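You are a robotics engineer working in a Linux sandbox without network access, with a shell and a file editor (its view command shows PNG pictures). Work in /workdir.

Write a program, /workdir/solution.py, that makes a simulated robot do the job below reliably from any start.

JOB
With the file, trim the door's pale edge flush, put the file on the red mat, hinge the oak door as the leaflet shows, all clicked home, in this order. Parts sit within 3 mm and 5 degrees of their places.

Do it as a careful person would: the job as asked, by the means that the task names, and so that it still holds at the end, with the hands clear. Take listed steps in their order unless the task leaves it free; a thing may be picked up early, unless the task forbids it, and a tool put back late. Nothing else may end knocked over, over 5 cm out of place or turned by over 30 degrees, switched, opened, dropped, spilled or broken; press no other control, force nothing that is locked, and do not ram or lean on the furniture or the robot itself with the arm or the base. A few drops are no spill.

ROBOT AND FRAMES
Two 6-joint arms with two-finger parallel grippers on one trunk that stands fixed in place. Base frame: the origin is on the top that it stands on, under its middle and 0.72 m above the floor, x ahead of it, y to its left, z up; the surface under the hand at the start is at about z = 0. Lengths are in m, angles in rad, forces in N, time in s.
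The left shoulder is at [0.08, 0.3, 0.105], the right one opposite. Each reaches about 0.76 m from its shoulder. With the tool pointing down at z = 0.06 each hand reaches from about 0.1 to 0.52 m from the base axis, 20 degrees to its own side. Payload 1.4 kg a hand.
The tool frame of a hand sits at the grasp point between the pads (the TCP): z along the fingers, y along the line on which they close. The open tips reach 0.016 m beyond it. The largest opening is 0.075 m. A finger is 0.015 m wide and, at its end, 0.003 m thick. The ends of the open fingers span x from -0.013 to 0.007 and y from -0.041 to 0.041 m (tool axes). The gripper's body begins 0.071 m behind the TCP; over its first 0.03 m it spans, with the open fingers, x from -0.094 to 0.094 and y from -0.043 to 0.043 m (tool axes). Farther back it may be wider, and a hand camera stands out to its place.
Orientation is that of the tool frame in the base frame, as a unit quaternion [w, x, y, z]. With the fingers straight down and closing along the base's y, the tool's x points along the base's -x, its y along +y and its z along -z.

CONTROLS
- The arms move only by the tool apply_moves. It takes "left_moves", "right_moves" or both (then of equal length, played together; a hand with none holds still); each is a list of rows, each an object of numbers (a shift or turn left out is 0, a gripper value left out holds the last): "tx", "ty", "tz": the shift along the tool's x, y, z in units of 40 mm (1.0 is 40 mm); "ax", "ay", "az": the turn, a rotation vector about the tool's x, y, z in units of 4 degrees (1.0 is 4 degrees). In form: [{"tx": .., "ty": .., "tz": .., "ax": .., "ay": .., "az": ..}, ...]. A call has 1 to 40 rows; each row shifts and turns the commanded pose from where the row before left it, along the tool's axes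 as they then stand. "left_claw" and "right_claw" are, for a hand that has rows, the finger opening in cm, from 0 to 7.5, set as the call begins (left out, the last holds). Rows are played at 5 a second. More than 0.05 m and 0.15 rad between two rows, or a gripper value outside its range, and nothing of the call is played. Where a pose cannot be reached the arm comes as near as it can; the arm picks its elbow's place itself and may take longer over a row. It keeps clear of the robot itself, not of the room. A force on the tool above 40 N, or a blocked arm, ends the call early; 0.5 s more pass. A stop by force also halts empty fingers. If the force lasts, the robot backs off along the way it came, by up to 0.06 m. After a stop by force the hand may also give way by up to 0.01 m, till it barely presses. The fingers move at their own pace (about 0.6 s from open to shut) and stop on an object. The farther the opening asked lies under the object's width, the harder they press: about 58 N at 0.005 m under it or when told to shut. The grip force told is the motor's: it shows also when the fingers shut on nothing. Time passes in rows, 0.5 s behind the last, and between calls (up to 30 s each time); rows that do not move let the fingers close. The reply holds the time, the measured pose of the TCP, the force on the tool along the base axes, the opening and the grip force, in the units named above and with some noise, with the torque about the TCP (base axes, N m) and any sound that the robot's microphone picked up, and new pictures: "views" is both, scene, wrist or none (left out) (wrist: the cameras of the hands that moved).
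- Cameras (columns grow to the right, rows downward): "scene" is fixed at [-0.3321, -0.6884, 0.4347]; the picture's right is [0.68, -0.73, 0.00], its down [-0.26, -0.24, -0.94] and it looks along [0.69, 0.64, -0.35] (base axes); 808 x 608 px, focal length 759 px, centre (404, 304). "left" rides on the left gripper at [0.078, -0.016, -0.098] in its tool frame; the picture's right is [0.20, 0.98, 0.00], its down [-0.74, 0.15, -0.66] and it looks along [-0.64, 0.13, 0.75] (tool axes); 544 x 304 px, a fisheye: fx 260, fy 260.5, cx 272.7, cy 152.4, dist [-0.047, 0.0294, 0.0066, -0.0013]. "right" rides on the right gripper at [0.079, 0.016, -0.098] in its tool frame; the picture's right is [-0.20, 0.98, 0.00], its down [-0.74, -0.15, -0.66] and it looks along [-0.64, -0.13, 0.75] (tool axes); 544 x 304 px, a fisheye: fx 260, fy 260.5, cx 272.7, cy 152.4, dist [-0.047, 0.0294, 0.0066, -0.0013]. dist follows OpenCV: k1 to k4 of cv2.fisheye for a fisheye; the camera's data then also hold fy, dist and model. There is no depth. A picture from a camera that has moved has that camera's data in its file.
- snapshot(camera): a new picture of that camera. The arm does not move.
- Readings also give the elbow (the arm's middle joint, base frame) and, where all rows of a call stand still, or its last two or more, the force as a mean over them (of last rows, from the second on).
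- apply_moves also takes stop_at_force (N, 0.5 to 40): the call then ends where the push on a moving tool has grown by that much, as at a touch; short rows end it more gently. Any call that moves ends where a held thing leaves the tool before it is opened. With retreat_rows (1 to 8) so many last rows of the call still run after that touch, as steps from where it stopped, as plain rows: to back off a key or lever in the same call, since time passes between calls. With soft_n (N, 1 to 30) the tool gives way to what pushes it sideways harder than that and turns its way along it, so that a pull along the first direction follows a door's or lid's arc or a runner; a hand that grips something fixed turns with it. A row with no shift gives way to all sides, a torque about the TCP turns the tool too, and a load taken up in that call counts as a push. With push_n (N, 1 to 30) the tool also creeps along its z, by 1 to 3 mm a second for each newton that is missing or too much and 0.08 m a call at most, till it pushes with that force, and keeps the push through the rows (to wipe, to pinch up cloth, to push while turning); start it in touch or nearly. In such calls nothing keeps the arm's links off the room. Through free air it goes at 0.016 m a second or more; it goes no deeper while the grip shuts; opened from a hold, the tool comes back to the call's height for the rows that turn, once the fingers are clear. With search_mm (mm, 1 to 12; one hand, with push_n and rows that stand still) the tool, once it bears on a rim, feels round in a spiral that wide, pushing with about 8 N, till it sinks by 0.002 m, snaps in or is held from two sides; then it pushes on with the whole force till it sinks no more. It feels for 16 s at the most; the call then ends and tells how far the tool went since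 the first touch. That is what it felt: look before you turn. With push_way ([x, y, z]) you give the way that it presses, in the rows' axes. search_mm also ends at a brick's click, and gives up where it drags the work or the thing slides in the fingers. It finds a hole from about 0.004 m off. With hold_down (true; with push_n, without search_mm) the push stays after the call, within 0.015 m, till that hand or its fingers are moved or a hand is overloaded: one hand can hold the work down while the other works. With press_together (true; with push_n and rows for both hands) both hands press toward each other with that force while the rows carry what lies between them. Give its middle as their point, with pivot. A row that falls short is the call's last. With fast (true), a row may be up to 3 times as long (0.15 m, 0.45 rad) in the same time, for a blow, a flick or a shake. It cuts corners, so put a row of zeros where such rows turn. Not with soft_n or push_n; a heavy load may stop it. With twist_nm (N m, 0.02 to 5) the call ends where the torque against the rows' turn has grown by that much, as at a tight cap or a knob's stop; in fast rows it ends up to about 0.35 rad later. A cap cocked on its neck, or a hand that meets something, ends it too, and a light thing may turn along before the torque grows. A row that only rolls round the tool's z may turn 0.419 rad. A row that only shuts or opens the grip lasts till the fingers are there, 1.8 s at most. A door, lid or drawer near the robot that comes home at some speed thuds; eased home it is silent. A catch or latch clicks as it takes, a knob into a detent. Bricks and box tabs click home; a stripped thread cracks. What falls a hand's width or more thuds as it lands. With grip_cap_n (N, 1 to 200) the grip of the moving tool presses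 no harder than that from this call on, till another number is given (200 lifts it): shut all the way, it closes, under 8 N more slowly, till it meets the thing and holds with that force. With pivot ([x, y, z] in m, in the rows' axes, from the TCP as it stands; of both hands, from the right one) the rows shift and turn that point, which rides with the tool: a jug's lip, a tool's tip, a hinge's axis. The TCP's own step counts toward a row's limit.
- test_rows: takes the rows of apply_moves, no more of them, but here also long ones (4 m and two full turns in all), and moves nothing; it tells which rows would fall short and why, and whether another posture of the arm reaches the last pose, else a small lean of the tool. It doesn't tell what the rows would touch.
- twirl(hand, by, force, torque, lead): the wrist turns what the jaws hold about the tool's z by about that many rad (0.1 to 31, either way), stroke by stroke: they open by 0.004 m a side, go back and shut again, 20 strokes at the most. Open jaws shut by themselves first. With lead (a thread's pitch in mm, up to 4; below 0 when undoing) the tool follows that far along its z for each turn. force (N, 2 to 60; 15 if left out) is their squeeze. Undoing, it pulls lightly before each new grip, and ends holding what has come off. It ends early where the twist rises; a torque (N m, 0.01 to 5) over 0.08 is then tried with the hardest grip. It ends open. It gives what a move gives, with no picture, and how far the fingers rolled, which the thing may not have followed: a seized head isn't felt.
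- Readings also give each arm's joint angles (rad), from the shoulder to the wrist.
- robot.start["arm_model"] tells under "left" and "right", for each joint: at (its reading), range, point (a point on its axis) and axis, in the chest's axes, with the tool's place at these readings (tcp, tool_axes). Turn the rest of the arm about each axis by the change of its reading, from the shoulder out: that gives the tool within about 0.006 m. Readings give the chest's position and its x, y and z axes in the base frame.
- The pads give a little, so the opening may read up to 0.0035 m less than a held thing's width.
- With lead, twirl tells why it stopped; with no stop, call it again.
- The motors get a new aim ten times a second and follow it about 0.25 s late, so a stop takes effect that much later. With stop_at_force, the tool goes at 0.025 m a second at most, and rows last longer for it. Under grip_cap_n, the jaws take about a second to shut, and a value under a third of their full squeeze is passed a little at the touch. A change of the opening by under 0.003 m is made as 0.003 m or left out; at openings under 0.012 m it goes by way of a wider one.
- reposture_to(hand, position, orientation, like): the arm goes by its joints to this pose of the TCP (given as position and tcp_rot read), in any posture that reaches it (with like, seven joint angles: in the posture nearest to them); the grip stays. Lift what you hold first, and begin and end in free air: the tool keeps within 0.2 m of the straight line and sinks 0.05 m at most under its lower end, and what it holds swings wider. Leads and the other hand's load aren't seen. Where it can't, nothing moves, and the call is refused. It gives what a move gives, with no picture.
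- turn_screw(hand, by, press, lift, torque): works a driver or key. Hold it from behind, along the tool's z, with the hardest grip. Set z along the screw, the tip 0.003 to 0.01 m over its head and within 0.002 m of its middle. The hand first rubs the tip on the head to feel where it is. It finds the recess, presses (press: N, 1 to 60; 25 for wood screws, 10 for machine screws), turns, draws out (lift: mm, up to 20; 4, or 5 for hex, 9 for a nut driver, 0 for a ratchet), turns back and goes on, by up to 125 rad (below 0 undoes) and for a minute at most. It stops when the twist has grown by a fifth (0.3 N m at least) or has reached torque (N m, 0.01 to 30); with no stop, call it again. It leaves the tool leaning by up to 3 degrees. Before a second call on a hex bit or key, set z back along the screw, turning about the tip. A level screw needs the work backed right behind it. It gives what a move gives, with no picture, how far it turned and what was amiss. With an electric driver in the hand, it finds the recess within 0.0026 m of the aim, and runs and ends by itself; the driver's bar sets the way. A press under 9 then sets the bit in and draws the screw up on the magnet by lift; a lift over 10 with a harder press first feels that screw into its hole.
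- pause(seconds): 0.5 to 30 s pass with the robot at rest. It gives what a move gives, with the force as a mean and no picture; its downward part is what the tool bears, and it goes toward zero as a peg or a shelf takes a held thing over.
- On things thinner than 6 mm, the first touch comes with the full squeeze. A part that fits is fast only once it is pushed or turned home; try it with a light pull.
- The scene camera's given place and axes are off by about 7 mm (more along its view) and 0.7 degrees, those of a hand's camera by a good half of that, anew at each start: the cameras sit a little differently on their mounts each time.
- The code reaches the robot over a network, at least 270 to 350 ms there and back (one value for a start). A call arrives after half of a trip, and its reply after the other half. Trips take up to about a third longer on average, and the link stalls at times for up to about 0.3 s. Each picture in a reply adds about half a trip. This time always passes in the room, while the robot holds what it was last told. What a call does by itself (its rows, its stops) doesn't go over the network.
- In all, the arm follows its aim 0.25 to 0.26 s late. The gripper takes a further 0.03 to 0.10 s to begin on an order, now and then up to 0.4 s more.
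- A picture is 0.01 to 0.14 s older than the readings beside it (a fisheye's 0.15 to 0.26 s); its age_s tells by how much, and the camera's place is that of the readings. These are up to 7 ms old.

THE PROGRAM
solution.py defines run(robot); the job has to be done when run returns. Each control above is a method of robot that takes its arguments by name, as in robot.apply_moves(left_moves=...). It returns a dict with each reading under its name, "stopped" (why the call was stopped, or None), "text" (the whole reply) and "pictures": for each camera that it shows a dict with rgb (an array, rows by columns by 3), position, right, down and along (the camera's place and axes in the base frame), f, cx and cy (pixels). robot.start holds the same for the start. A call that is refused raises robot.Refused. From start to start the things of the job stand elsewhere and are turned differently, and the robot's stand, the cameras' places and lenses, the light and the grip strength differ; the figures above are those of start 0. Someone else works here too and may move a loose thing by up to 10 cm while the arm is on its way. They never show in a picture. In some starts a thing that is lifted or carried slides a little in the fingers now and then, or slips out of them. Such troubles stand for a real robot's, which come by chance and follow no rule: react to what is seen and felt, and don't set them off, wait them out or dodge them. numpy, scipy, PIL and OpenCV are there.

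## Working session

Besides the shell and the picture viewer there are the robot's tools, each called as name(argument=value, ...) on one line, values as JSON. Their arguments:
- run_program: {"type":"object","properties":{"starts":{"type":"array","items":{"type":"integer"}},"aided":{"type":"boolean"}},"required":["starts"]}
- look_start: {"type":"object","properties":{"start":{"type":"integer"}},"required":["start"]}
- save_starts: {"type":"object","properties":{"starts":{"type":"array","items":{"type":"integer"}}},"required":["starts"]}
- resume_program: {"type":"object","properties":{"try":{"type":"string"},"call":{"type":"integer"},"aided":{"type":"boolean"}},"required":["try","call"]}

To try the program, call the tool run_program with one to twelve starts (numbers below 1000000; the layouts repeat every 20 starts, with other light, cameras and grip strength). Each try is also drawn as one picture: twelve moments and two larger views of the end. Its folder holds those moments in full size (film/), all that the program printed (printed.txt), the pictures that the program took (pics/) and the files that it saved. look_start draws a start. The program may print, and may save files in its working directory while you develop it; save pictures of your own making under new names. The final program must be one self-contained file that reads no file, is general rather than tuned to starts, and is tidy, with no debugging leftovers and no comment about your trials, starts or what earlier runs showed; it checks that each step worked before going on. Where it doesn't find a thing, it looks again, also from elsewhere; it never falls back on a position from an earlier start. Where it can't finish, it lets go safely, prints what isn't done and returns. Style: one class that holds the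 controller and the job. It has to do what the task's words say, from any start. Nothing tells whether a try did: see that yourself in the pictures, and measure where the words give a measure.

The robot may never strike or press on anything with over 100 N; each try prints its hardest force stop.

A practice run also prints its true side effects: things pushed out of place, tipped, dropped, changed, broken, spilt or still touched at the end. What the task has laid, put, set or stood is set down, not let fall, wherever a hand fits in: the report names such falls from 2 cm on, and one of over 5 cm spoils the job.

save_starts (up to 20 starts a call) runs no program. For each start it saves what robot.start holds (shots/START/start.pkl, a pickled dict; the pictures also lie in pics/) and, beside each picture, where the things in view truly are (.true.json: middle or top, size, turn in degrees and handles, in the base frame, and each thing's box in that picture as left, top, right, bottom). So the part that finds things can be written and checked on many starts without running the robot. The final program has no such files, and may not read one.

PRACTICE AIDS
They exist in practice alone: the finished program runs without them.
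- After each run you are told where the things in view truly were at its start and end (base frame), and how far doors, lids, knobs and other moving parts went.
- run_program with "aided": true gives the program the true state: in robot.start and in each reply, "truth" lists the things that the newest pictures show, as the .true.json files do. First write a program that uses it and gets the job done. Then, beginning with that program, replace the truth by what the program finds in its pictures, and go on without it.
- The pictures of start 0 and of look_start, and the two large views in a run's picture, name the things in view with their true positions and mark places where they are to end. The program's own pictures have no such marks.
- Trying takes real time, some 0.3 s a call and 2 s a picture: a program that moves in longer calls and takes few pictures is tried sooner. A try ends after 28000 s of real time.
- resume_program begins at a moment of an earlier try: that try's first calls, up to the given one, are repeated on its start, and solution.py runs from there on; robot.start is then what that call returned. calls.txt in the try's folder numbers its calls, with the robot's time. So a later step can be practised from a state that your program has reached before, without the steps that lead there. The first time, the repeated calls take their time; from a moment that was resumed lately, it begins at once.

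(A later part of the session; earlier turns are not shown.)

```bash
cd /workdir; cp solution.py dev/final_049.py; cp -r dev/src dev/src_049; ls runs/049_start2005 | head -20; ls runs/049_start2005/pics | wc -l; cat runs/049_start2005/printed.txt; for d in runs/049_*; do echo $d $(grep -c -i -E "click|snap" $d/calls.txt) $(grep -c -i -E "thud" $d/calls.txt); done; head -5 runs/049_start2005/calls.txt
```

```text
calls.txt
film
film.png
pics
printed.txt
solution.py
618
Not done: not every pin is fitted, and the steps after that are left.
runs/049_start2000 0 0
runs/049_start2001 0 0
runs/049_start2002 0 0
runs/049_start2003 0 0
runs/049_start2004 0 0
runs/049_start2005 0 0
runs/049_start2006 0 0
runs/049_start2007 0 0
runs/049_start2008 0 0
runs/049_start2009 0 0
runs/049_start2010 0 0
runs/049_start2011 0 0
1 3.3 s apply_moves
2 7.1 s apply_moves
3 10.7 s apply_moves
4 15.7 s apply_moves
5 18.7 s apply_moves
```

View /workdir/runs/049_start2005/film.png

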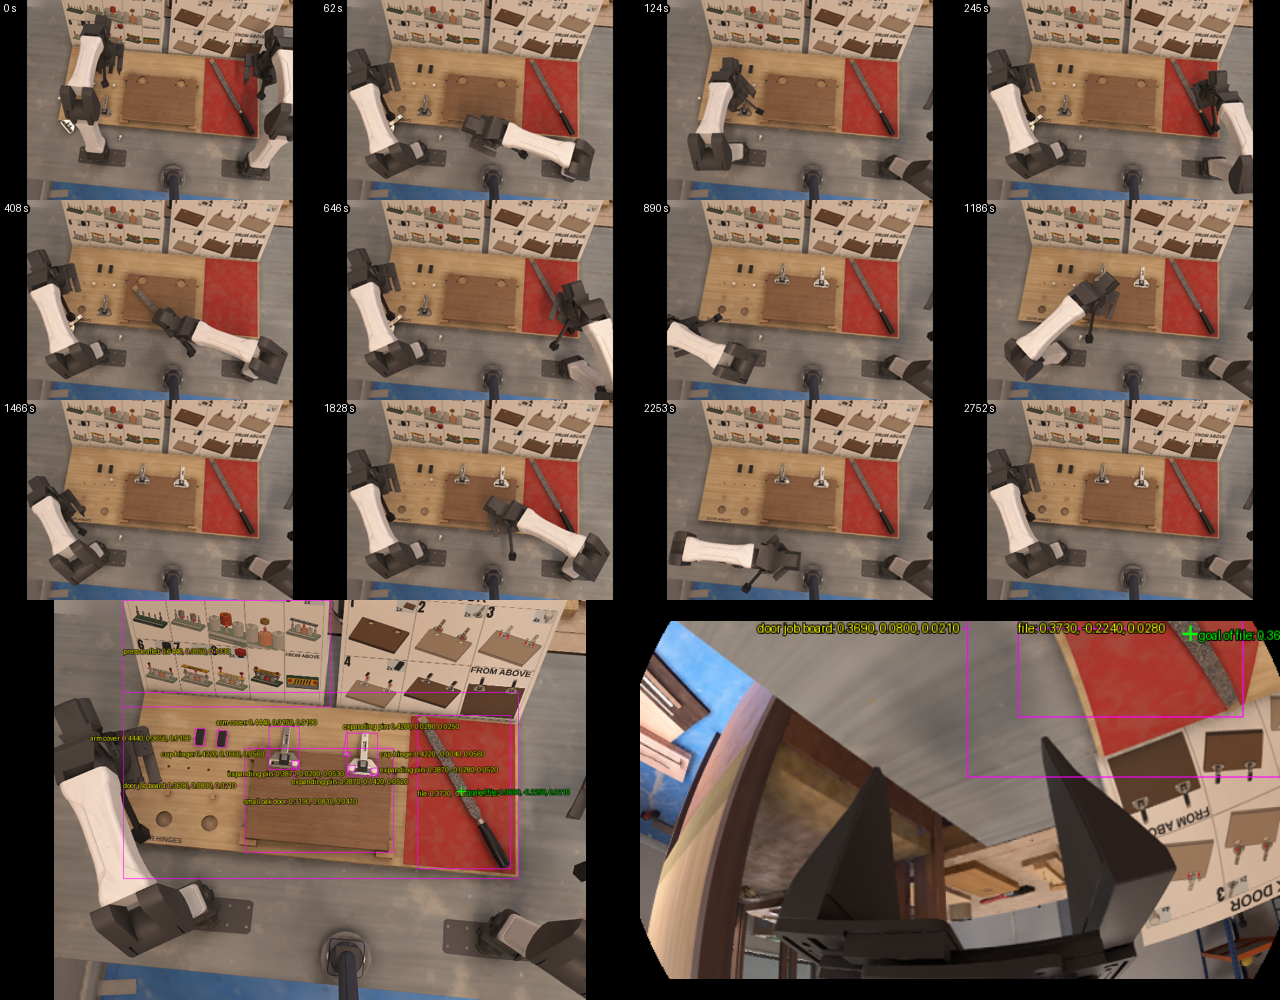

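```bash
cd /workdir; cat dev/t117.py; ls runs/049_start2005/pics | sed -n 1,8p; sed -n 215,400p runs/049_start2005/calls.txt | awk '{printf "%s:%s:%s ", $1,$2,substr($4,1,5)} END{print ""}'; ls runs/049_start2005/pics | grep png | awk '{printf "%s ", $1} END{print ""}' | sed 's/.png//g' | cut -c1-4000
```

```text
from util import *
import glob,json,sys
d='/workdir/runs/'+sys.argv[1]; P=np.array([float(x) for x in sys.argv[2].split(',')]); out=[]
for f in sorted(glob.glob(d+'/pics/*.png')):
    if 'scene' in f: continue
    p=json.load(open(f[:-4]+'.json')); p['rgb']=None; v=make_view(p); u=project(v,P); dist=length(P-v.frame[:3,3])
    if 40<u[0]<504 and 10<u[1]<200 and dist<float(sys.argv[3]): out.append((f,u,dist))
print([f.split('/')[-1][:5] for f,_,_ in out])
sel=[out[i] for i in np.unique(np.linspace(0,len(out)-1,12).astype(int))] if len(sys.argv)<5 else [o for o in out if o[0].split('/')[-1][:3] in sys.argv[4].split(',')]
ims=[]
for f,u,dist in sel:
    im=cv2.imread(f)[::-1,::-1,::-1].copy(); cv2.circle(im,(543-int(u[0]),303-int(u[1])),18,(0,255,0)); cv2.putText(im,f.split('/')[-1],(4,14),0,.5,(0,255,0)); ims.append(im)
save('a.png',grid(ims,3))
000_left.json
000_left.png
000_right.json
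000_right.png
000_scene.json
000_scene.png
001_right.json
001_right.png
215:1030.1:apply 216:1036.9:apply 217:1044.2:apply 218:1050.7:apply 219:1057.5:apply 220:1064.4:apply 221:1071.7:apply 222:1078.2:apply 223:1085.0:apply 224:1089.4:apply 225:1092.7:apply 226:1096.0:apply 227:1100.1:apply 228:1105.3:apply 229:1109.8:apply 230:1125.3:apply 231:1131.6:apply 232:1141.4:apply 233:1143.2:apply 234:1151.2:apply 235:1158.4:apply 236:1171.7:apply 237:1175.4:apply 238:1178.7:apply 239:1185.9:apply 240:1189.5:apply 241:1192.7:apply 242:1195.8:apply 243:1202.6:apply 244:1208.9:apply 245:1213.5:apply 246:1217.7:apply 247:1235.4:apply 248:1242.3:apply 249:1249.3:apply 250:1255.7:apply 251:1261.7:apply 252:1265.2:apply 253:1271.5:apply 254:1276.4:apply 255:1281.4:apply 256:1290.0:apply 257:1296.0:apply 258:1299.1:apply 259:1302.5:apply 260:1305.6:apply 261:1308.9:apply 262:1314.7:apply 263:1318.5:apply 264:1330.1:apply 265:1336.9:apply 266:1342.3:apply 267:1344.2:apply 268:1345.2:apply 269:1347.2:apply 270:1349.3:apply 271:1354.0:apply 272:1355.7:apply 273:1357.8:apply 274:1359.2:apply 275:1362.6:apply 276:1365.9:apply 277:1369.1:apply 278:1372.3:apply 279:1376.0:apply 280:1379.2:apply 281:1384.5:apply 282:1386.7:apply 283:1388.3:apply 284:1389.7:apply 285:1391.7:apply 286:1393.6:apply 287:1398.9:apply 288:1400.8:apply 289:1401.9:apply 290:1403.9:apply 291:1405.9:apply 292:1407.9:apply 293:1409.5:apply 294:1411.5:apply 295:1413.6:apply 296:1419.0:apply 297:1424.2:apply 298:1429.3:apply 299:1443.0:apply 300:1449.5:apply 301:1455.8:apply 302:1459.8:apply 303:1465.7:apply 304:1468.8:apply 305:1471.7:apply 306:1475.0:apply 307:1488.3:apply 308:1494.1:apply 309:1500.7:apply 310:1507.4:apply 311:1515.0:apply 312:1522.8:apply 313:1527.3:apply 314:1539.8:apply 315:1548.8:apply 316:1552.0:apply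 317:1561.8:apply 318:1563.0:apply 319:1569.8:apply 320:1577.4:apply 321:1580.3:apply 322:1584.2:apply 323:1587.5:apply 324:1594.2:apply 325:1597.8:apply 326:1601.4:apply 327:1604.6:apply 328:1611.0:apply 329:1617.8:apply 330:1622.5:apply 331:1627.4:apply 332:1642.8:apply 333:1646.4:apply 334:1652.9:apply 335:1659.8:apply 336:1666.3:apply 337:1671.5:apply 338:1677.5:apply 339:1683.9:apply 340:1690.8:apply 341:1695.2:apply 342:1698.7:apply 343:1702.0:apply 344:1706.0:apply 345:1711.1:apply 346:1715.5:apply 347:1732.8:apply 348:1734.2:apply 349:1742.8:apply 350:1749.9:apply 351:1764.0:apply 352:1767.7:apply 353:1770.9:apply 354:1778.0:apply 355:1781.5:apply 356:1784.8:apply 357:1787.9:apply 358:1794.6:apply 359:1800.9:apply 360:1805.6:apply 361:1809.8:apply 362:1827.5:apply 363:1834.0:apply 364:1840.8:apply 365:1847.2:apply 366:1853.2:apply 367:1856.3:apply 368:1859.7:apply 369:1862.8:apply 370:1866.7:apply 371:1873.2:apply 372:1876.9:apply 373:1890.7:apply 374:1894.1:apply 375:1896.0:apply 376:1897.0:apply 377:1899.1:apply 378:1901.2:apply 379:1906.1:apply 380:1907.7:apply 381:1909.3:apply 382:1910.8:apply 383:1912.9:apply 384:1914.8:apply 385:1919.5:apply 386:1926.0:apply 387:1930.9:apply 388:1932.8:apply 389:1933.8:apply 390:1934.8:apply 391:1935.8:apply 392:1937.9:apply 393:1939.9:apply 394:1947.1:apply 395:1948.5:apply 396:1950.0:apply 397:1953.4:apply 398:1956.7:apply 399:1961.9:apply 400:1963.8:apply 
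000_left 000_right 000_scene 001_right 002_right 004_right 005_right 007_right 010_left 011_left 013_left 014_left 017_right 019_right 020_right 022_right 026_left 028_left 030_left 031_left 033_left 034_left 036_left 038_left 040_left 042_left 044_left 045_left 047_left 048_left 050_left 051_left 053_left 054_left 056_left 057_left 059_left 062_right 073_right 074_right 076_right 077_right 078_right 080_right 085_right 098_right 110_right 122_right 134_right 145_right 146_right 161_right 168_right 170_left 172_right 174_right 176_left 183_left 188_left 192_left 196_left 201_left 205_left 212_left 216_left 217_left 218_left 219_left 220_left 222_left 223_left 224_left 225_left 226_left 227_left 229_right 231_right 232_right 233_right 235_left 236_left 237_left 240_right 242_right 245_right 249_right 251_left 252_left 253_left 254_left 255_left 256_left 257_left 259_right 261_right 262_right 263_right 264_right 265_right 266_right 267_right 269_right 270_right 271_right 273_left 274_left 275_left 276_left 277_left 278_left 279_left 281_left 283_left 284_left 285_left 286_left 287_left 288_left 289_left 291_left 292_left 293_left 295_right 296_right 297_right 298_right 299_right 300_right 302_right 304_left 305_left 307_right 308_right 310_left 311_left 312_left 313_left 314_left 315_left 317_left 318_left 319_left 324_left 325_left 327_left 334_left 341_left 346_left 350_left 351_left 352_left 353_left 354_left 355_left 356_left 357_left 359_left 360_left 361_left 363_right 364_right 366_left 367_left 368_left 372_right 375_right 377_left 378_left 379_left 380_left 381_left 382_left 383_left 385_right 386_right 387_right 390_left 391_left 392_left 393_left 395_right 396_right 398_left 399_left 400_left 401_left 402_left 403_left 406_left 407_left 408_left 409_left 410_left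 411_left 412_left 413_left 414_left 415_left 417_right 418_right 419_right 420_right 422_right 423_right 424_right 426_left 427_left 428_left 429_left 430_left 431_left 433_left 438_left 444_left 445_left 447_left 454_left 456_left 459_left 463_left 464_left 465_left 470_left 475_left 483_left 490_left 497_left 503_left 504_left 506_right 513_right 515_right 520_right 526_left 527_left 528_left 531_left 537_left 538_left 539_left 540_left 541_left 542_left 544_right 545_right 546_right 547_right 549_left 551_left 552_left 554_right 556_right 559_right 562_right 565_right 569_right 571_left 572_left 573_left 574_left 575_left 576_left 577_left 579_right 580_right 581_right 583_left 584_left 586_right 587_right 588_right 589_right 590_right 591_right 593_right 594_right 596_left 597_left 598_left 599_left 600_left 601_left 602_left 603_left 604_left 605_left 607_left 608_left 609_left 610_left 611_left 612_left 613_left 615_left 616_left 617_left 619_right 620_right 621_right 622_right 623_right 624_right 625_right 627_left 628_left 629_left 630_left 631_left 632_left 
```

```bash
cd /workdir; cat dev/src/70_handling.py
```

```text
    # ------------------------------------------------------------------ choosing grips

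    def grip_costs(self, hand, shape, frames, room, most=3):
        """The cost of each grip (up to a cost of its own of most) on each pose of a part, and the twin which gives it."""
        frames, grips = frames[:, None] @ shape.twins, shape.grips
        closing, along = (frames[..., 2, :3] @ grips.frames[:, :3, axis].T for axis in (1, 2))
        level = np.abs(closing) < np.where((np.arange(len(frames)) == 0)[:, None, None] | (grips.costs > 3), 0.55, 0.1)
        state, twin, grip = np.nonzero((along < np.where(grips.costs > 3, -0.42, -0.62)) & level & (grips.costs <= most))
        costs = np.full(along.shape, np.inf)
        costs[state, twin, grip] = self.pose_costs(hand, frames[state, twin] @ grips.frames[grip],
                                                   grips.widths[grip] + FINGER_ROOM[shape.name], room)
        costs += 3 * np.abs(closing)
        return costs.min(1), costs.argmin(1)

    def resting_poses(self, part):
        """Poses in which a part can be left for a new grip, and what each one costs.

        A hinge that lies on its back or side is set down on edge, leaning so that it sinks upright.
        """
        shape, frames, costs = part.shape, [], []
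        if shape.name == "file":
            x, y, yaws = combinations((-0.03, 0), (0, MAT_Y), np.arange(0.0, 360, 15))
            frames = laid_file(np.c_[x, y, 0 * x], yaws, self.floor)
            free = (gap_under(self.room(part)[0], apply(frames, shape.outline)) > -0.003) & (frames[:, 2, 2] > 0.995)
            return list(frames[free]), [2] * free.sum()
        if shape.name == "hinge" and part.pose[2, 2] < 0.4:
            tilt = np.interp(part.pose[2, 2], (-1, -0.7), (72, 50))
            y, yaws, tilts = combinations((-0.08, 0, 0.08), np.arange(0.0, 360, 10), (-tilt, tilt))
            frames = pose(np.c_[0 * y - 0.08, y, 0 * y], turn_about(EZ, yaws) @ turn_about(EX, tilts))
            return list(dropped(shape, frames, self.floor)), [0] * len(frames)
        for x, y in [(CUP_X, CUP_Y), (CUP_X, -CUP_Y)] if shape.name == "hinge" else RESTING_SPOTS:
            if self.is_free(np.array([x, y, height_under(self.floor, np.array([x, y])) + 0.01]), 0.025, part):
                for rest, cost in zip(shape.rests[np.isfinite(shape.rest_costs)], shape.rest_costs):
                    yaws = np.arange(0.0, 360 / (len(shape.twins) if abs(rest[2, 2]) > 0.99 else 1), 15)
                    frames += list(dropped(shape, pose((x, y, 0), turn_about(EZ, yaws) @ rest), self.floor))
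                    costs += [cost] * len(yaws)
        return frames, costs

    def plan(self, part, seat, resting, most=3, margin=1):
        """The next stage of a part's cheapest way to seat: by which hand and grip, from which twin, to where."""
        shape, room = part.shape, self.room(part, margin)
        frames, extra = self.resting_poses(part) if resting else ([], [])
        frames, extra = np.array([part.pose, seat] + frames), np.array([np.inf, 0] + extra)
        costs, twins = map(np.array, zip(*(self.grip_costs(hand, shape, frames, room, most) for hand in HANDS)))
        costs[:, 1] += np.where(shape.grips.costs >= ROUGH, np.inf, 4 * np.clip((seat @ shape.grips.frames)[:, 2, 0] - 0.4, 0, None))
        left = np.where(extra == 0, 0, np.inf)
        for _ in range(4):
            onward = costs + (left + extra)[:, None]
            whole = costs + onward.min(1, keepdims=True) + shape.grips.costs
            left = np.where(extra == 0, 0, whole.min((0, 2)))
        side, grip = np.unravel_index(whole[:, 0].argmin(), whole[:, 0].shape)
        state = onward[side, :, grip].argmin()
        return Record(cost=left[0], hand=HANDS[side], grip=grip, twin=shape.twins[twins[side, 0, grip]],
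                      target=frames[state] @ shape.twins[twins[side, state, grip]], final=state == 1)

    def best_plan(self, part, seat):
        """A plan without a new grip on the way if that is easy, and with awkward grips only if nothing else does."""
        for resting, most, margin, easy in ((False, 3, 1, 4), (True, 3, 1, 10), (True, 9, 1, np.inf), (True, 9, -1, np.inf)):
            plan = self.plan(part, seat, resting, most, margin)
            if plan.cost < easy:
                break
        return plan

    # ------------------------------------------------------------------ taking and leaving things

    def reach(self, hand, part, grip):
        """Brings the open hand over a thing, ready for that grip; a pose to which no way leads is shunned."""
        tool = part.pose @ part.shape.grips.frames[grip]
        done = self.travel(hand, self.backed_off(tool, 0.03), part.shape.grips.widths[grip] + FINGER_ROOM[part.shape.name])
        self.shunned += [(hand, tool)] * (not done)
        return done

    def pick(self, hand, part, grip):
        """Takes the thing that the hand has reached and, unless it stands in its hole, lifts it; tells whether it is held."""
        shape, arm = part.shape, self.arms[hand]
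        frame, width = shape.grips.frames[grip], shape.grips.widths[grip]
        freedom = np.array([1, 1, 0, 0, 0, len(shape.twins) < 3])
        found, share = self.fit_again(shape, self.look(hand), part.pose, freedom, 0.006 if shape.name == "file" else 0.0025)
        self.note("hover", part, found, share)
        part.sharp = False
        if share > 0.08:
            part.pose = found if len(shape.twins) < 3 else pose(found[:3, 3], part.pose[:3, :3])
        elif not part.trusted:
            part.trusted = True
            return False
        part.trusted = False
        tool = part.pose @ frame
        went = self.move(hand, self.backed_off(tool, 0.012), self.backed_off(tool, 0.001), step=0.012, rest=1)
        miss = self.settle(hand, tool, 0.0007, 3) if went else np.inf
        if miss < 0.007:
            if miss > 0.0025:
                self.press(hand, TIP, self.tool(hand), -3 * EZ, rest=2)
            self.send(hand, [], 1, rest=5, claw=0)
            part.width, part.grip = width, inverse(frame)
            slip = twist_between(part.grip, inverse(self.tool(hand)) @ part.pose)
            arm.held, part.in_hand = part, nudged(part.grip, slip * IN_FINGERS)
            part.taken, arm.side = part.in_hand, None
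            self.note("shut", part, hand, tool)
            part.in_hole &= self.holds(hand) and self.opening(hand) < width + 0.002
            if part.in_hole:
                return True
            if self.holds(hand) and self.opening(hand) < width + 0.002:
                lifts = [distance * self.way_up(tool, distance) for distance in (0.012, 0.024)]
                self.move(hand, *shifted(self.tool(hand), np.array(lifts)), step=0.012, rest=2)
                if self.tool(hand)[2, 3] > tool[2, 3] + 0.01:
                    return self.holds(hand)
        self.shunned.append((hand, tool))
        self.let_go(hand)
        return False

    def holds(self, hand):
        part = self.arms[hand].held
        return part is not None and bool(self.opening(hand) > part.width - 0.0055)

    def held_pose(self, hand):
        return self.tool(hand) @ self.arms[hand].held.in_hand

    def let_go(self, hand, wider=0.0):
        """Eases the hand, opens it and takes it up and away; a hinge on edge first gets room to sink."""
        arm, opening, back = self.arms[hand], self.opening(hand), 0.0
        if self.holds(hand):
            arm.held.pose = self.held_pose(hand)
            back = 0.04 * (arm.held.shape.name == "hinge" and arm.held.width > 0.03)
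        if arm.held is not None:
            opening = arm.held.width + FINGER_ROOM[arm.held.shape.name] + wider
            arm.held.in_hand, arm.held = None, None
        self.press(hand, TIP, self.tool(hand), np.zeros(3), rest=2)
        self.send(hand, [], 1, rest=5, claw=opening)
        tool = self.tool(hand) @ pose(-back * EZ)
        if back:
            self.move(hand, tool, step=0.004)
        self.move(hand, self.backed_off(tool, 0.012), self.backed_off(tool, 0.03), step=0.008)

    def check_grip(self, hand):
        """Looks where the hand is, and how a hinge or the file sits in it; the fingers hide smaller parts."""
        part, view = self.arms[hand].held, self.look(hand)
        if part.shape.name == "file":
            close = Record(**dict(vars(view), frame=self.mount(hand)))
            part.creep, part.in_hand, _ = best_turn(part.shape, close, PINCH, EY, part.taken, np.arange(-30, 30.1, 1))
            self.note("creep", part.creep)
        elif part.shape.name == "hinge":
            found, share = self.fit_held(part, view)
            self.note("in hand", part, found, share)
            part.in_hand = found if share > 0.1 else part.in_hand
        return view

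    def hover(self, hand, frame):
        """Brings the held thing to frame, checked by a look; returns the last view, or None if it cannot."""
        part, view = self.arms[hand].held, None
        for go, options in [(self.travel, {})] + 2 * [(self.move, dict(picture=True, rest=2))]:
            if not go(hand, frame @ inverse(part.in_hand), **options) or not self.holds(hand):
                self.shunned += [(hand, frame @ inverse(part.in_hand))] * self.holds(hand)
                return None
            view = self.check_grip(hand)
            miss = twist_between(frame, self.held_pose(hand))
            if length(miss[:3]) < 0.006 and length(miss[3:]) < 0.07:
                break
        return view

    def bear(self, hand, frame, forces, **options):
        """Presses with the held thing's lowest point, which is meant to be as in frame."""
        part = self.arms[hand].held
        lowest = part.in_hand[:3, 3] + part.in_hand[:3, 2] * part.shape.corners[:, 2].min() * (frame[..., 2, 2].min() > 0.9)
        return self.press(hand, lowest, frame @ inverse(part.in_hand), forces, **options) and self.holds(hand)

    def put_down(self, hand, frame):
        """Sets the held thing down on level ground; tells whether it got there."""
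        part = self.arms[hand].held
        if not self.holds(hand) or self.hover(hand, shifted(frame, 0.012 * EZ)) is None:
            return False
        if not self.move(hand, shifted(frame, 0.001 * EZ) @ inverse(part.in_hand), step=0.005):
            return False
        self.bear(hand, frame, np.outer((2.5, 4), -EZ), rest=2)
        self.let_go(hand, 0.004)
        return True

    def sweeps(self, part):
        """Ways to push a thing along the ground: the shifts, and how awkward the thing would be to take after each."""
        shape, room, middle = part.shape, self.room(part), apply(part.pose, part.shape.middle)
        angles, distances = combinations(np.arange(0.0, 360, 15), (0.025, 0.05))
        shifts = turn_about(EZ, angles)[..., 0] * distances[:, None]
        core = middle + (apply(part.pose, shape.corners) - middle) * (0.7, 0.7, 1)
        gaps = gap_under(room[0], core + np.linspace(0.3 * shifts, shifts, 6)[:, :, None])
        shifts = shifts[(gaps.min(0) > -0.002) & (gaps.max(0) < 0.006)]
        spun = pose(middle, turn_about(EZ, np.array([-30.0, 0, 30]))) @ shifted(part.pose, -middle)
        frames = np.vstack([part.pose[None], shifted(spun, shifts[:, None]).reshape(-1, 4, 4)])
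        costs = np.min([(self.grip_costs(hand, shape, frames, room)[0] + shape.grips.costs).min(1) for hand in HANDS], 0)
        reach = length(middle + shifts - self.foot(self.nearest_hands(middle)[0]))
        return shifts, np.minimum(costs[1:], 12).reshape(-1, 3) @ (0.2, 0.6, 0.2) + 30 * np.abs(reach - 0.28)

    def sweep_starts(self, part, shifts, costs):
        """Poses of the fingertips behind a thing, their strokes for these shifts, and what they cost with each hand."""
        corners, middle = apply(part.pose, part.shape.corners), apply(part.pose, part.shape.middle)
        which, gaps, yaws, pitches, rolls = combinations(np.arange(len(shifts)), (0.008, 0.016), np.arange(0.0, 360, 20),
                                                         (-35.0, -20, 0, 20, 40, 55), (-25.0, 0, 25))
        ways, tools = unit(shifts[which]), tool_pose((0, 0, 0), yaws, pitches) @ pose(rotation=turn_about(EX, rolls))
        tips = self.gripper_points(tools, FORK)[:, self.gripper.points[:, 2] == TIP[2]]
        spots = middle - ways * (gaps + ((middle - corners) @ ways.T).max(0))[:, None] - tips.mean(1)
        spots[:, 2] = corners[:, 2].min() + 0.002 - tips[..., 2].min(1)
        starts, strokes = shifted(tools, spots), shifts[which] + ways * (gaps[:, None] - 0.005)
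        totals = np.array([sum(self.pose_costs(hand, shifted(starts, share * strokes), FORK, room)
                               for share, room in ((0, self.room()), (0.5, self.room(part)), (1, self.room(part))))
                           for hand in HANDS])
        return starts, strokes, totals / 4 + costs[which] + 50 * gaps + np.abs(rolls) / 40

    def sweep(self, part):
        """Pushes a thing that no grip suits with the fingertips, towards a place where it is easier to take."""
        shifts, costs = self.sweeps(part)
        order = np.argsort(costs)
        for some in (order[first:first + 16] for first in range(0, len(order), 16)):
            starts, strokes, totals = self.sweep_starts(part, shifts[some], costs[some])
            for side, best in zip(*np.unravel_index(np.argsort(totals, None)[:100:20], totals.shape)):
                hand, start = HANDS[side], starts[best]
                if np.isfinite(totals[side, best]) and self.travel(hand, self.backed_off(start, 0.03), FORK):
                    self.note("sweep", hand, start, strokes[best], totals[side, best])
                    self.shunned.append((hand, start))
                    self.look(hand)
                    if self.move(hand, self.backed_off(start, 0.01), start, step=0.008) and self.settle(hand, start, 0.001, 2) < 0.004:
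                        self.move(hand, *shifted(start, np.linspace(0, strokes[best], 8)), step=0.004)
                    self.move(hand, self.backed_off(self.tool(hand), 0.03), step=0.008)
                    return

    # ------------------------------------------------------------------ putting parts into their holes

    def rub(self, hand, frame, way, reach, lines=(0, 0), slack=0.0):
        """Three strokes of the held part, to reach along way from frame and back, which go across from line to line.

        Slack is how much farther the arm has to aim than the part is to go. Returns the part's offset from frame.
        """
        axes, sides = np.array([way, np.cross(EZ, way), EZ]), np.repeat((1, -1, 1), 4)
        path = np.c_[sides * (reach * np.tile((-0.3, 0.4, 1, 1), 3) + slack), np.linspace(*lines, 12), 0 * sides]
        self.bear(hand, shifted(frame, path @ axes), np.outer(1.5 * sides, way) - 4.5 * EZ)
        return self.held_pose(hand)[:3, 3] - frame[:3, 3]

    def correct_grip(self, hand, error):
        """Takes it that the held part is not where it seems to be, but error short of that."""
        self.arms[hand].held.in_hand = inverse(self.tool(hand)) @ shifted(self.held_pose(hand), -error)

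    def seek_hole(self, hand, mouth, way):
        """Feels for the hole with the held part, whose pose at the hole's mouth is given; tells whether it sank in.

        A pin is first set down beside its hole, which shows how far it stands out of the fingers. If it
        then hardly moves, it has met the hole at once, and the next try starts from what that tells.
        """
        part, across = self.arms[hand].held, np.cross(EZ, way)
        start = shifted(mouth, -0.004 * way * (part.shape.name == "pin"))
        if not self.move(hand, shifted(start, -0.001 * EZ) @ inverse(part.in_hand), step=0.006):
            return False
        if part.shape.name == "pin":
            self.bear(hand, start, np.outer((3, 5.5), -EZ), rest=1, picture=True)
            self.look(hand)
            self.note("touch", hand, start)
            self.correct_grip(hand, (self.held_pose(hand)[:3, 3] - start[:3, 3]) * EZ)
        lines = np.array([-0.6, 0.6, 1.8, -0.6, -1.8, -3, 0, 2, 3.2, 4.4, 0, -3, -4.4]) / 1000
        lead, slack, misses = np.zeros(3), 0.0, []
        for count, (line, next_line) in enumerate(zip(lines, lines[1:])):
            side, reach = (-1) ** count, min(0.002 + 0.001 * count, 0.004)
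            miss = self.rub(hand, shifted(mouth, lead), side * way, reach, (side * line, side * next_line), slack) + lead
            self.note("rub", hand, mouth, way, (side * reach, next_line), slack, lead)
            if self.clicked or not self.holds(hand) or length(miss[:2]) > 0.011:
                return self.clicked
            if miss[2] < -SUNK[part.shape.name]:
                back = self.rub(hand, shifted(mouth, miss), -side * way, 0.002)
                self.note("back", back * 1000)
                self.correct_grip(hand, (miss + back / 2) * (1, 1, 0))
                return self.clicked or length(back[:2]) < 0.0045 and length((miss + back / 2)[:2]) < 0.0065
            misses.append(miss * (1, 1, 0))
            if part.shape.name == "pin" and count == 4 and np.ptp(np.array(misses) @ np.c_[way, across], axis=0).max() < 0.0043:
                self.correct_grip(hand, np.mean(misses, 0))
                return False
            error = (miss - side * reach * way - next_line * across) * (1, 1, 0)
            slack = np.clip(slack - 0.4 * side * error @ way, -0.002, 0.005)
            lead = np.clip(lead - 0.6 * error + 0.25 * (error @ way) * way, -0.006, 0.006)
        return False

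    def shake(self, hand, frame, way, force):
        """Shakes the held part about frame, quickly along way and slowly across it, and looks where it then is."""
        k = np.arange(21)
        quick = force * (-1) ** (k // 2) * np.clip(np.minimum((k - 1) / 4, (20 - k) / 5), 0, 1)
        slow, down = force * np.sin(np.pi * k / 10), np.interp(k, (14, 20), (4.5, 7))
        self.bear(hand, frame, np.c_[quick, slow, down] @ np.array([way, np.cross(EZ, way), -EZ]), rest=1, picture=True)
        self.note("drift", hand, frame)
        self.check_grip(hand)
        self.note("shake", hand, frame)

    def push_home(self, hand, name, spot, tool):
        """Pushes down ever harder with that spot of the tool until the part clicks, and eases off again."""
        for force in PUSHES[name]:
            if self.clicked or not self.press(hand, spot, tool, np.outer(force - np.array([6, 3, 0]), -EZ), rest=3):
                break
            self.note("push", hand, tool, force)
        self.press(hand, spot, tool, np.outer((12, 7, 3), -EZ), rest=1)

    def work_home(self, hand, seat, way):
        """Shakes the held part down its hole and pushes it, unless the tool leans too far; tells whether it sits."""
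        part = self.arms[hand].held
        for swing in (1.2, 1.7):
            if self.clicked or not self.holds(hand):
                break
            level = 0 if part.shape.name == "hinge" else max(self.held_pose(hand)[2, 3] - seat[2, 3], 0)
            self.shake(hand, shifted(seat, level * EZ), way, swing)
            frame = self.held_pose(hand)
            if part.shape.name == "hinge":
                if length(frame[:3, 3] - seat[:3, 3]) < 0.004 and frame[2, 2] > np.cos(np.radians(5)):
                    return self.holds(hand)
            elif self.clicked or self.tool(hand)[2, 2] > UPRIGHT:
                break
            else:
                tool = pose(frame[:3, 3], seat[:3, :3]) @ inverse(part.in_hand)
                self.push_home(hand, part.shape.name, part.in_hand[:3, 3], tool)
        return self.clicked

    def tap_home(self, part, seat):
        """Pushes with shut fingertips on a part that stands in its hole; tells whether it clicked."""
        top = seat[:3, 3] + part.shape.corners[:, 2].max() * EZ - 0.005 * EX * (part.shape.name == "cover")
        plan = self.plan(part, seat, False)
        hand, rotation = plan.hand, (plan.target @ part.shape.grips.frames[plan.grip])[:3, :3]
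        tip = TIP - 0.0045 * (1 + np.clip(10 * rotation[2, 0], -1, 1)) * EX
        tool = pose(top + 0.004 * EZ, rotation) @ pose(-tip)
        for swing in (0.8, 1.6):
            if self.clicked or not np.isfinite(plan.cost) or not self.travel(hand, shifted(tool, 0.018 * EZ), 0):
                break
            self.look(hand)
            self.settle(hand, shifted(tool, 0.008 * EZ), 0.001, 2)
            k = np.arange(14)
            rub = swing * np.c_[(-1) ** (k // 2), (-1) ** (k // 3), 0 * k] * (k < 12)[:, None]
            touched = self.move(hand, tool, step=0.004) and self.press(hand, tip, tool, rub - 7 * EZ, rest=1)
            miss = apply(self.tool(hand), tip) - top
            self.note("tap", miss * 1000)
            if touched and length(miss[:2]) < 0.005 and miss[2] > -0.003:
                self.push_home(hand, part.shape.name, tip, tool)
            self.move(hand, shifted(tool, 0.025 * EZ), step=0.01)
        return self.clicked

    def withdraw(self, hand):
        k = np.arange(11)
        frames = shifted(self.held_pose(hand), np.outer(k, 0.0015 * EZ))
        part, forces = self.arms[hand].held, np.c_[0.7 * (-1) ** k, 0.7 * (-1) ** (k // 2), 2 + 0 * k] * (k < 8)[:, None]
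        self.press(hand, part.in_hand[:3, 3], frames @ inverse(part.in_hand), forces)

    def insert(self, hand, seat):
        """Puts the held part into its hole and home; tells whether it sits. A part that is stuck is never pulled."""
        part = self.arms[hand].held
        name, again = part.shape.name, part.in_hole
        self.clicked, part.pushes = self.clicked and again, again * (part.pushes + 1)
        cup = np.array([CUP_X, np.sign(seat[1, 3]) * CUP_Y, seat[2, 3]])
        way = EX if name == "hinge" else unit(seat[:3, 3] - cup)
        for _ in range(3):
            if not again:
                mouth = shifted(seat, -part.shape.corners[:, 2].min() * EZ)
                view = self.hover(hand, shifted(mouth, 0.009 * EZ))
                yaw = self.hinge_yaw(view, cup[1]) if view and name == "pin" else 0.0
                if view is None or yaw is None:
                    return False
                mouth = shifted(mouth, (turn_about(EZ, yaw) - np.eye(3)) @ (seat[:3, 3] - cup))
            if again or self.seek_hole(hand, mouth, way):
                home, upright = self.work_home(hand, seat, way), self.tool(hand)[2, 2] < UPRIGHT
                if home or name != "hinge":
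                    self.let_go(hand)
                    part.pose, part.in_hole = seat, name != "hinge"
                    return home or self.clicked or (upright or again) and self.tap_home(part, seat)
            if not self.holds(hand):
                return False
            self.withdraw(hand)
        return False

    def hinge_yaw(self, view, y):
        """How far the hinge in the cup at y is turned (degrees); None if it has to be seated anew."""
        cup = np.array([CUP_X, y, DOOR_TOP])
        hinge = min(self.known("hinge"), key=lambda hinge: length(hinge.pose[:3, 3] - cup))
        if any(pin.seated and length(pin.pose[:3, 3] - cup) < 0.04 for pin in self.known("pin")):
            return 0.0
        yaw, hinge.pose, share = best_turn(hinge.shape, view, cup, EZ, pose(cup), np.arange(-70, 70.1, 0.5))
        self.note("yaw", y, yaw, share)
        hinge.seated = abs(yaw) < 12 and share > 0.05
        return yaw if hinge.seated else None
```

```bash
cd /workdir/dev; python t117.py 049_start2005 0.428,0.028,0.025 0.3; cat src/80_job.py | sed -n 1,140p
```

```text
['005_r', '013_l', '183_l', '188_l', '196_l', '201_l', '212_l', '216_l', '217_l', '218_l', '256_l', '263_r', '264_r', '267_r', '269_r', '291_l', '292_l', '298_r', '299_r', '300_r', '302_r', '324_l', '325_l', '327_l', '334_l', '382_l', '413_l', '414_l', '423_r', '424_r', '447_l', '454_l', '456_l', '459_l', '463_l', '464_l', '465_l', '470_l', '475_l', '483_l', '497_l', '503_l', '506_r', '526_l', '527_l', '528_l', '531_l', '576_l', '602_l', '603_l', '615_l', '616_l', '624_r', '625_r']
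    # ------------------------------------------------------------------ the job

    def put_aside(self, hand):
        """Leaves what the hand holds on the nearest free place; looks for it if it has slipped out."""
        part, spot = self.arms[hand].held, self.tool(hand)[:3, 3]
        if part is None:
            return
        frames = np.array([part.pose] + self.resting_poses(part)[0])
        costs = self.pose_costs(hand, frames @ inverse(part.in_hand), part.width + FINGER_ROOM[part.shape.name], self.room())
        costs += 10 * length(frames[:, :3, 3] - spot) + 2 * length(twist_between(self.held_pose(hand), frames)[:, 3:])
        for frame in frames[np.argsort(costs)[:3]]:
            if self.holds(hand) and self.leave(hand, frame):
                return
        if self.holds(hand):
            gap = gap_under(self.ground(), apply(self.held_pose(hand), part.shape.outline))
            self.move(hand, shifted(self.tool(hand), -max(gap, 0) * EZ), step=0.008)
        spot, self.fallen = self.tool(hand)[:3, 3], True
        self.let_go(hand)
        self.find_again(part, spot)

    def leave(self, hand, frame):
        in_cup = self.arms[hand].held.shape.name == "hinge" and frame[2, 3] > DOOR_TOP - 0.003 and frame[2, 2] > 0.9
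        return self.insert(hand, frame) if in_cup else self.put_down(hand, frame)

    def reach_for(self, part, seat):
        """Plans a thing's way to seat and brings the hand over it; returns the plan, or None if no grip can be reached."""
        height = np.clip(part.pose[2, 3] - seat[2, 3], 0.003, 0.008)
        for _ in range(5):
            if part.in_hole:
                part.pose = seat
                plan = self.plan(part, seat, False)
                part.pose = shifted(plan.target, height * EZ)
            else:
                plan = self.best_plan(part, seat)
                part.pose = part.pose @ plan.twin
            self.note("plan", part, plan)
            if not np.isfinite(plan.cost) or self.reach(plan.hand, part, plan.grip):
                return plan if np.isfinite(plan.cost) else None
        return None

    def advance(self, part, seat):
        """Takes a loose thing one stage on its way to seat, and leaves the hand empty; tells whether it is there."""
        if part.misses > 5:
            self.forget(part)
            self.find([part.shape.name], left_out=[apply(part.pose, part.shape.middle)])
            return False
        if not part.sharp and not self.examine(part):
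            self.find_again(part, part.pose[:3, 3])
            return False
        offset = part.pose[:3, 3] - seat[:3, 3]
        part.in_hole |= part.shape.name in PUSHES and length(offset[:2]) < 0.003 and offset[2] < 0.009 and part.pose[2, 2] > 0.985
        if part.in_hole and (self.clicked or part.pushes >= 4 and offset[2] < 0.002):
            if not self.clicked:
                print(f"A {part.shape.name} sits flush and goes no deeper, but it was not heard to click.")
            part.pose, part.seated = seat, True
            return True
        plan = None if part.misses == 3 and not part.in_hole else self.reach_for(part, seat)
        if plan is None:
            if part.shape.name != "file" and not part.in_hole:
                self.sweep(part)
            part.sharp, part.misses = False, part.misses + 1
            return False
        done = self.pick(plan.hand, part, plan.grip)
        part.misses = 0 if done else part.misses + 1
        if done and plan.final and part.shape.name != "file":
            part.seated = done = self.insert(plan.hand, plan.target)
        elif done:
            done = self.leave(plan.hand, plan.target)
        self.put_aside(plan.hand)
        return done and plan.final

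    def hinge_door(self):
        """Fits hinges, pins and covers in the leaflet's order; returns what is not done."""
        seats = [Record(name=name, pose=pose(np.add((CUP_X, y, DOOR_TOP), offset)), part=None, tries=0)
                 for name, offsets in SEATS.items() for y in (-CUP_Y, CUP_Y) for offset in offsets]
        last = None
        while True:
            empty = [seat for seat in seats if not any(
                part.seated and length(part.pose[:3, 3] - seat.pose[:3, 3]) < 0.005 for part in self.known(seat.name))]
            if not empty:
                return None
            seat = min((seat for seat in empty if seat.name == empty[0].name), key=lambda seat: seat.tries // 8)
            if all(part.seated for part in self.known(seat.name)):
                self.find([seat.name])
            loose = [part for part in self.known(seat.name) if not part.seated]
            if not loose or seat.tries >= 16:
                return f"not every {seat.name} is fitted, and the steps after that are left"
            if not any(part is seat.part for part in loose):
                seat.part = min(loose, key=lambda part: self.plan(part, seat.pose, False).cost)
            self.clicked, last, seat.tries = self.clicked and seat is last, seat, seat.tries + 1
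            self.advance(seat.part, seat.pose)

    def proud_places(self):
        """Where along the door's edge the pale band still stands over the top, or could not be seen."""
        ys = np.arange(-0.144, 0.145, 0.002)
        ridges, distances = np.ones(len(ys)), np.full(len(ys), 0.26)
        for y, swerve in ((-0.1, 10), (0, 20), (0.1, 25), (-0.12, -10), (0.12, -10), (-0.05, 30), (0.05, -20)):
            if (distances[np.abs(ys - y) < 0.05] >= 0.26).any():
                for view in self.views_of(np.array([EDGE_X, y, DOOR_TOP]), (swerve,), 0.18, True):
                    ridge, seen = ridge_heights(view, ys)
                    distance = length(np.stack(np.broadcast_arrays(EDGE_X, ys, DOOR_TOP), 1) - view.frame[:3, 3])
                    nearer = seen & (distance < distances)
                    ridges[nearer], distances[nearer] = ridge[nearer], distance[nearer]
        self.note("ridges", ridges)
        return ys[np.convolve(ridges > 0.13, np.ones(9), "same") >= 7]

    def stroke_costs(self, in_hand, ends, room):
        """For strokes between the ends at each of several yaws: their cost, and the file's poses at the ends."""
        yaws, short, ys = combinations(np.arange(-27.5, 76, 5), (0, 0.01, 0.02, 0.03), ends)
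        frames = shifted(filing_pose(ys, yaws), -np.outer(short, EY))
        costs = self.pose_costs("right", frames @ inverse(in_hand), 0.025, room) + 300 * short
        costs += np.abs(yaws - 45) / 80 + (np.clip(yaws - 52, 0, None) / 15) ** 2
        handle = self.shapes["file"].outline[self.shapes["file"].outline[:, 0] < FILE_GRIP - 0.02]
        costs[gap_under(room[2], apply(frames, handle)) < 0.002] = np.inf
        return costs.reshape(-1, len(ends)).sum(1), frames.reshape(-1, len(ends), 4, 4)

    def filing_grip(self, file, stretches):
        """The grip, from the handle's side, that suits both the file as it lies and the strokes; None if none does."""
        grips, room = file.shape.grips, self.room(file)
        costs = self.grip_costs("right", file.shape, file.pose[None], room, 0)[0][0]
        usable = np.flatnonzero(np.isfinite(costs) & (grips.frames[:, 0, 0] < 0) & (abs(grips.frames[:, 0, 2] - 0.4) < 0.15))
        totals = [costs[grip] + sum(min(self.stroke_costs(inverse(grips.frames[grip]), ends, room)[0].min(), 50)
                                    for ends in stretches) + 30 * abs(grips.frames[grip, 0, 2] - 0.42) for grip in usable]
        return usable[np.argmin(totals)] if totals else None

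    def file_stretch(self, ends):
        """Draws the held file to and fro over a stretch of the edge; tells whether the grip was still fit for it."""
        file = self.arms["right"].held
        costs, frames = self.stroke_costs(file.in_hand, ends, self.room())
        first, last = frames[costs.argmin()]
        self.note("stretch", ends, heading(first), costs.min())
        if not np.isfinite(costs.min()) or self.hover("right", shifted(first, 0.015 * EZ)) is None:
            return self.holds("right")
        if abs(file.creep) > 8:
            return False
        shares, pulls = np.array([(0, 1 / 3, 2 / 3, 1, 1, 1, 2 / 3, 1 / 3, 0, 0), (1, 1, 1, 1, 0.7, -1, -1, -1, -1, -0.7)])
        contact, stroke = apply(file.in_hand, filing_contact(heading(first))), last[:3, 3] - first[:3, 3]
        start, pull, sound = first @ inverse(file.in_hand), 2.6, True
        self.move("right", start, step=0.008)
        for trips in [1, 1, 1] + [3] * round(0.24 / length(stroke)):
```

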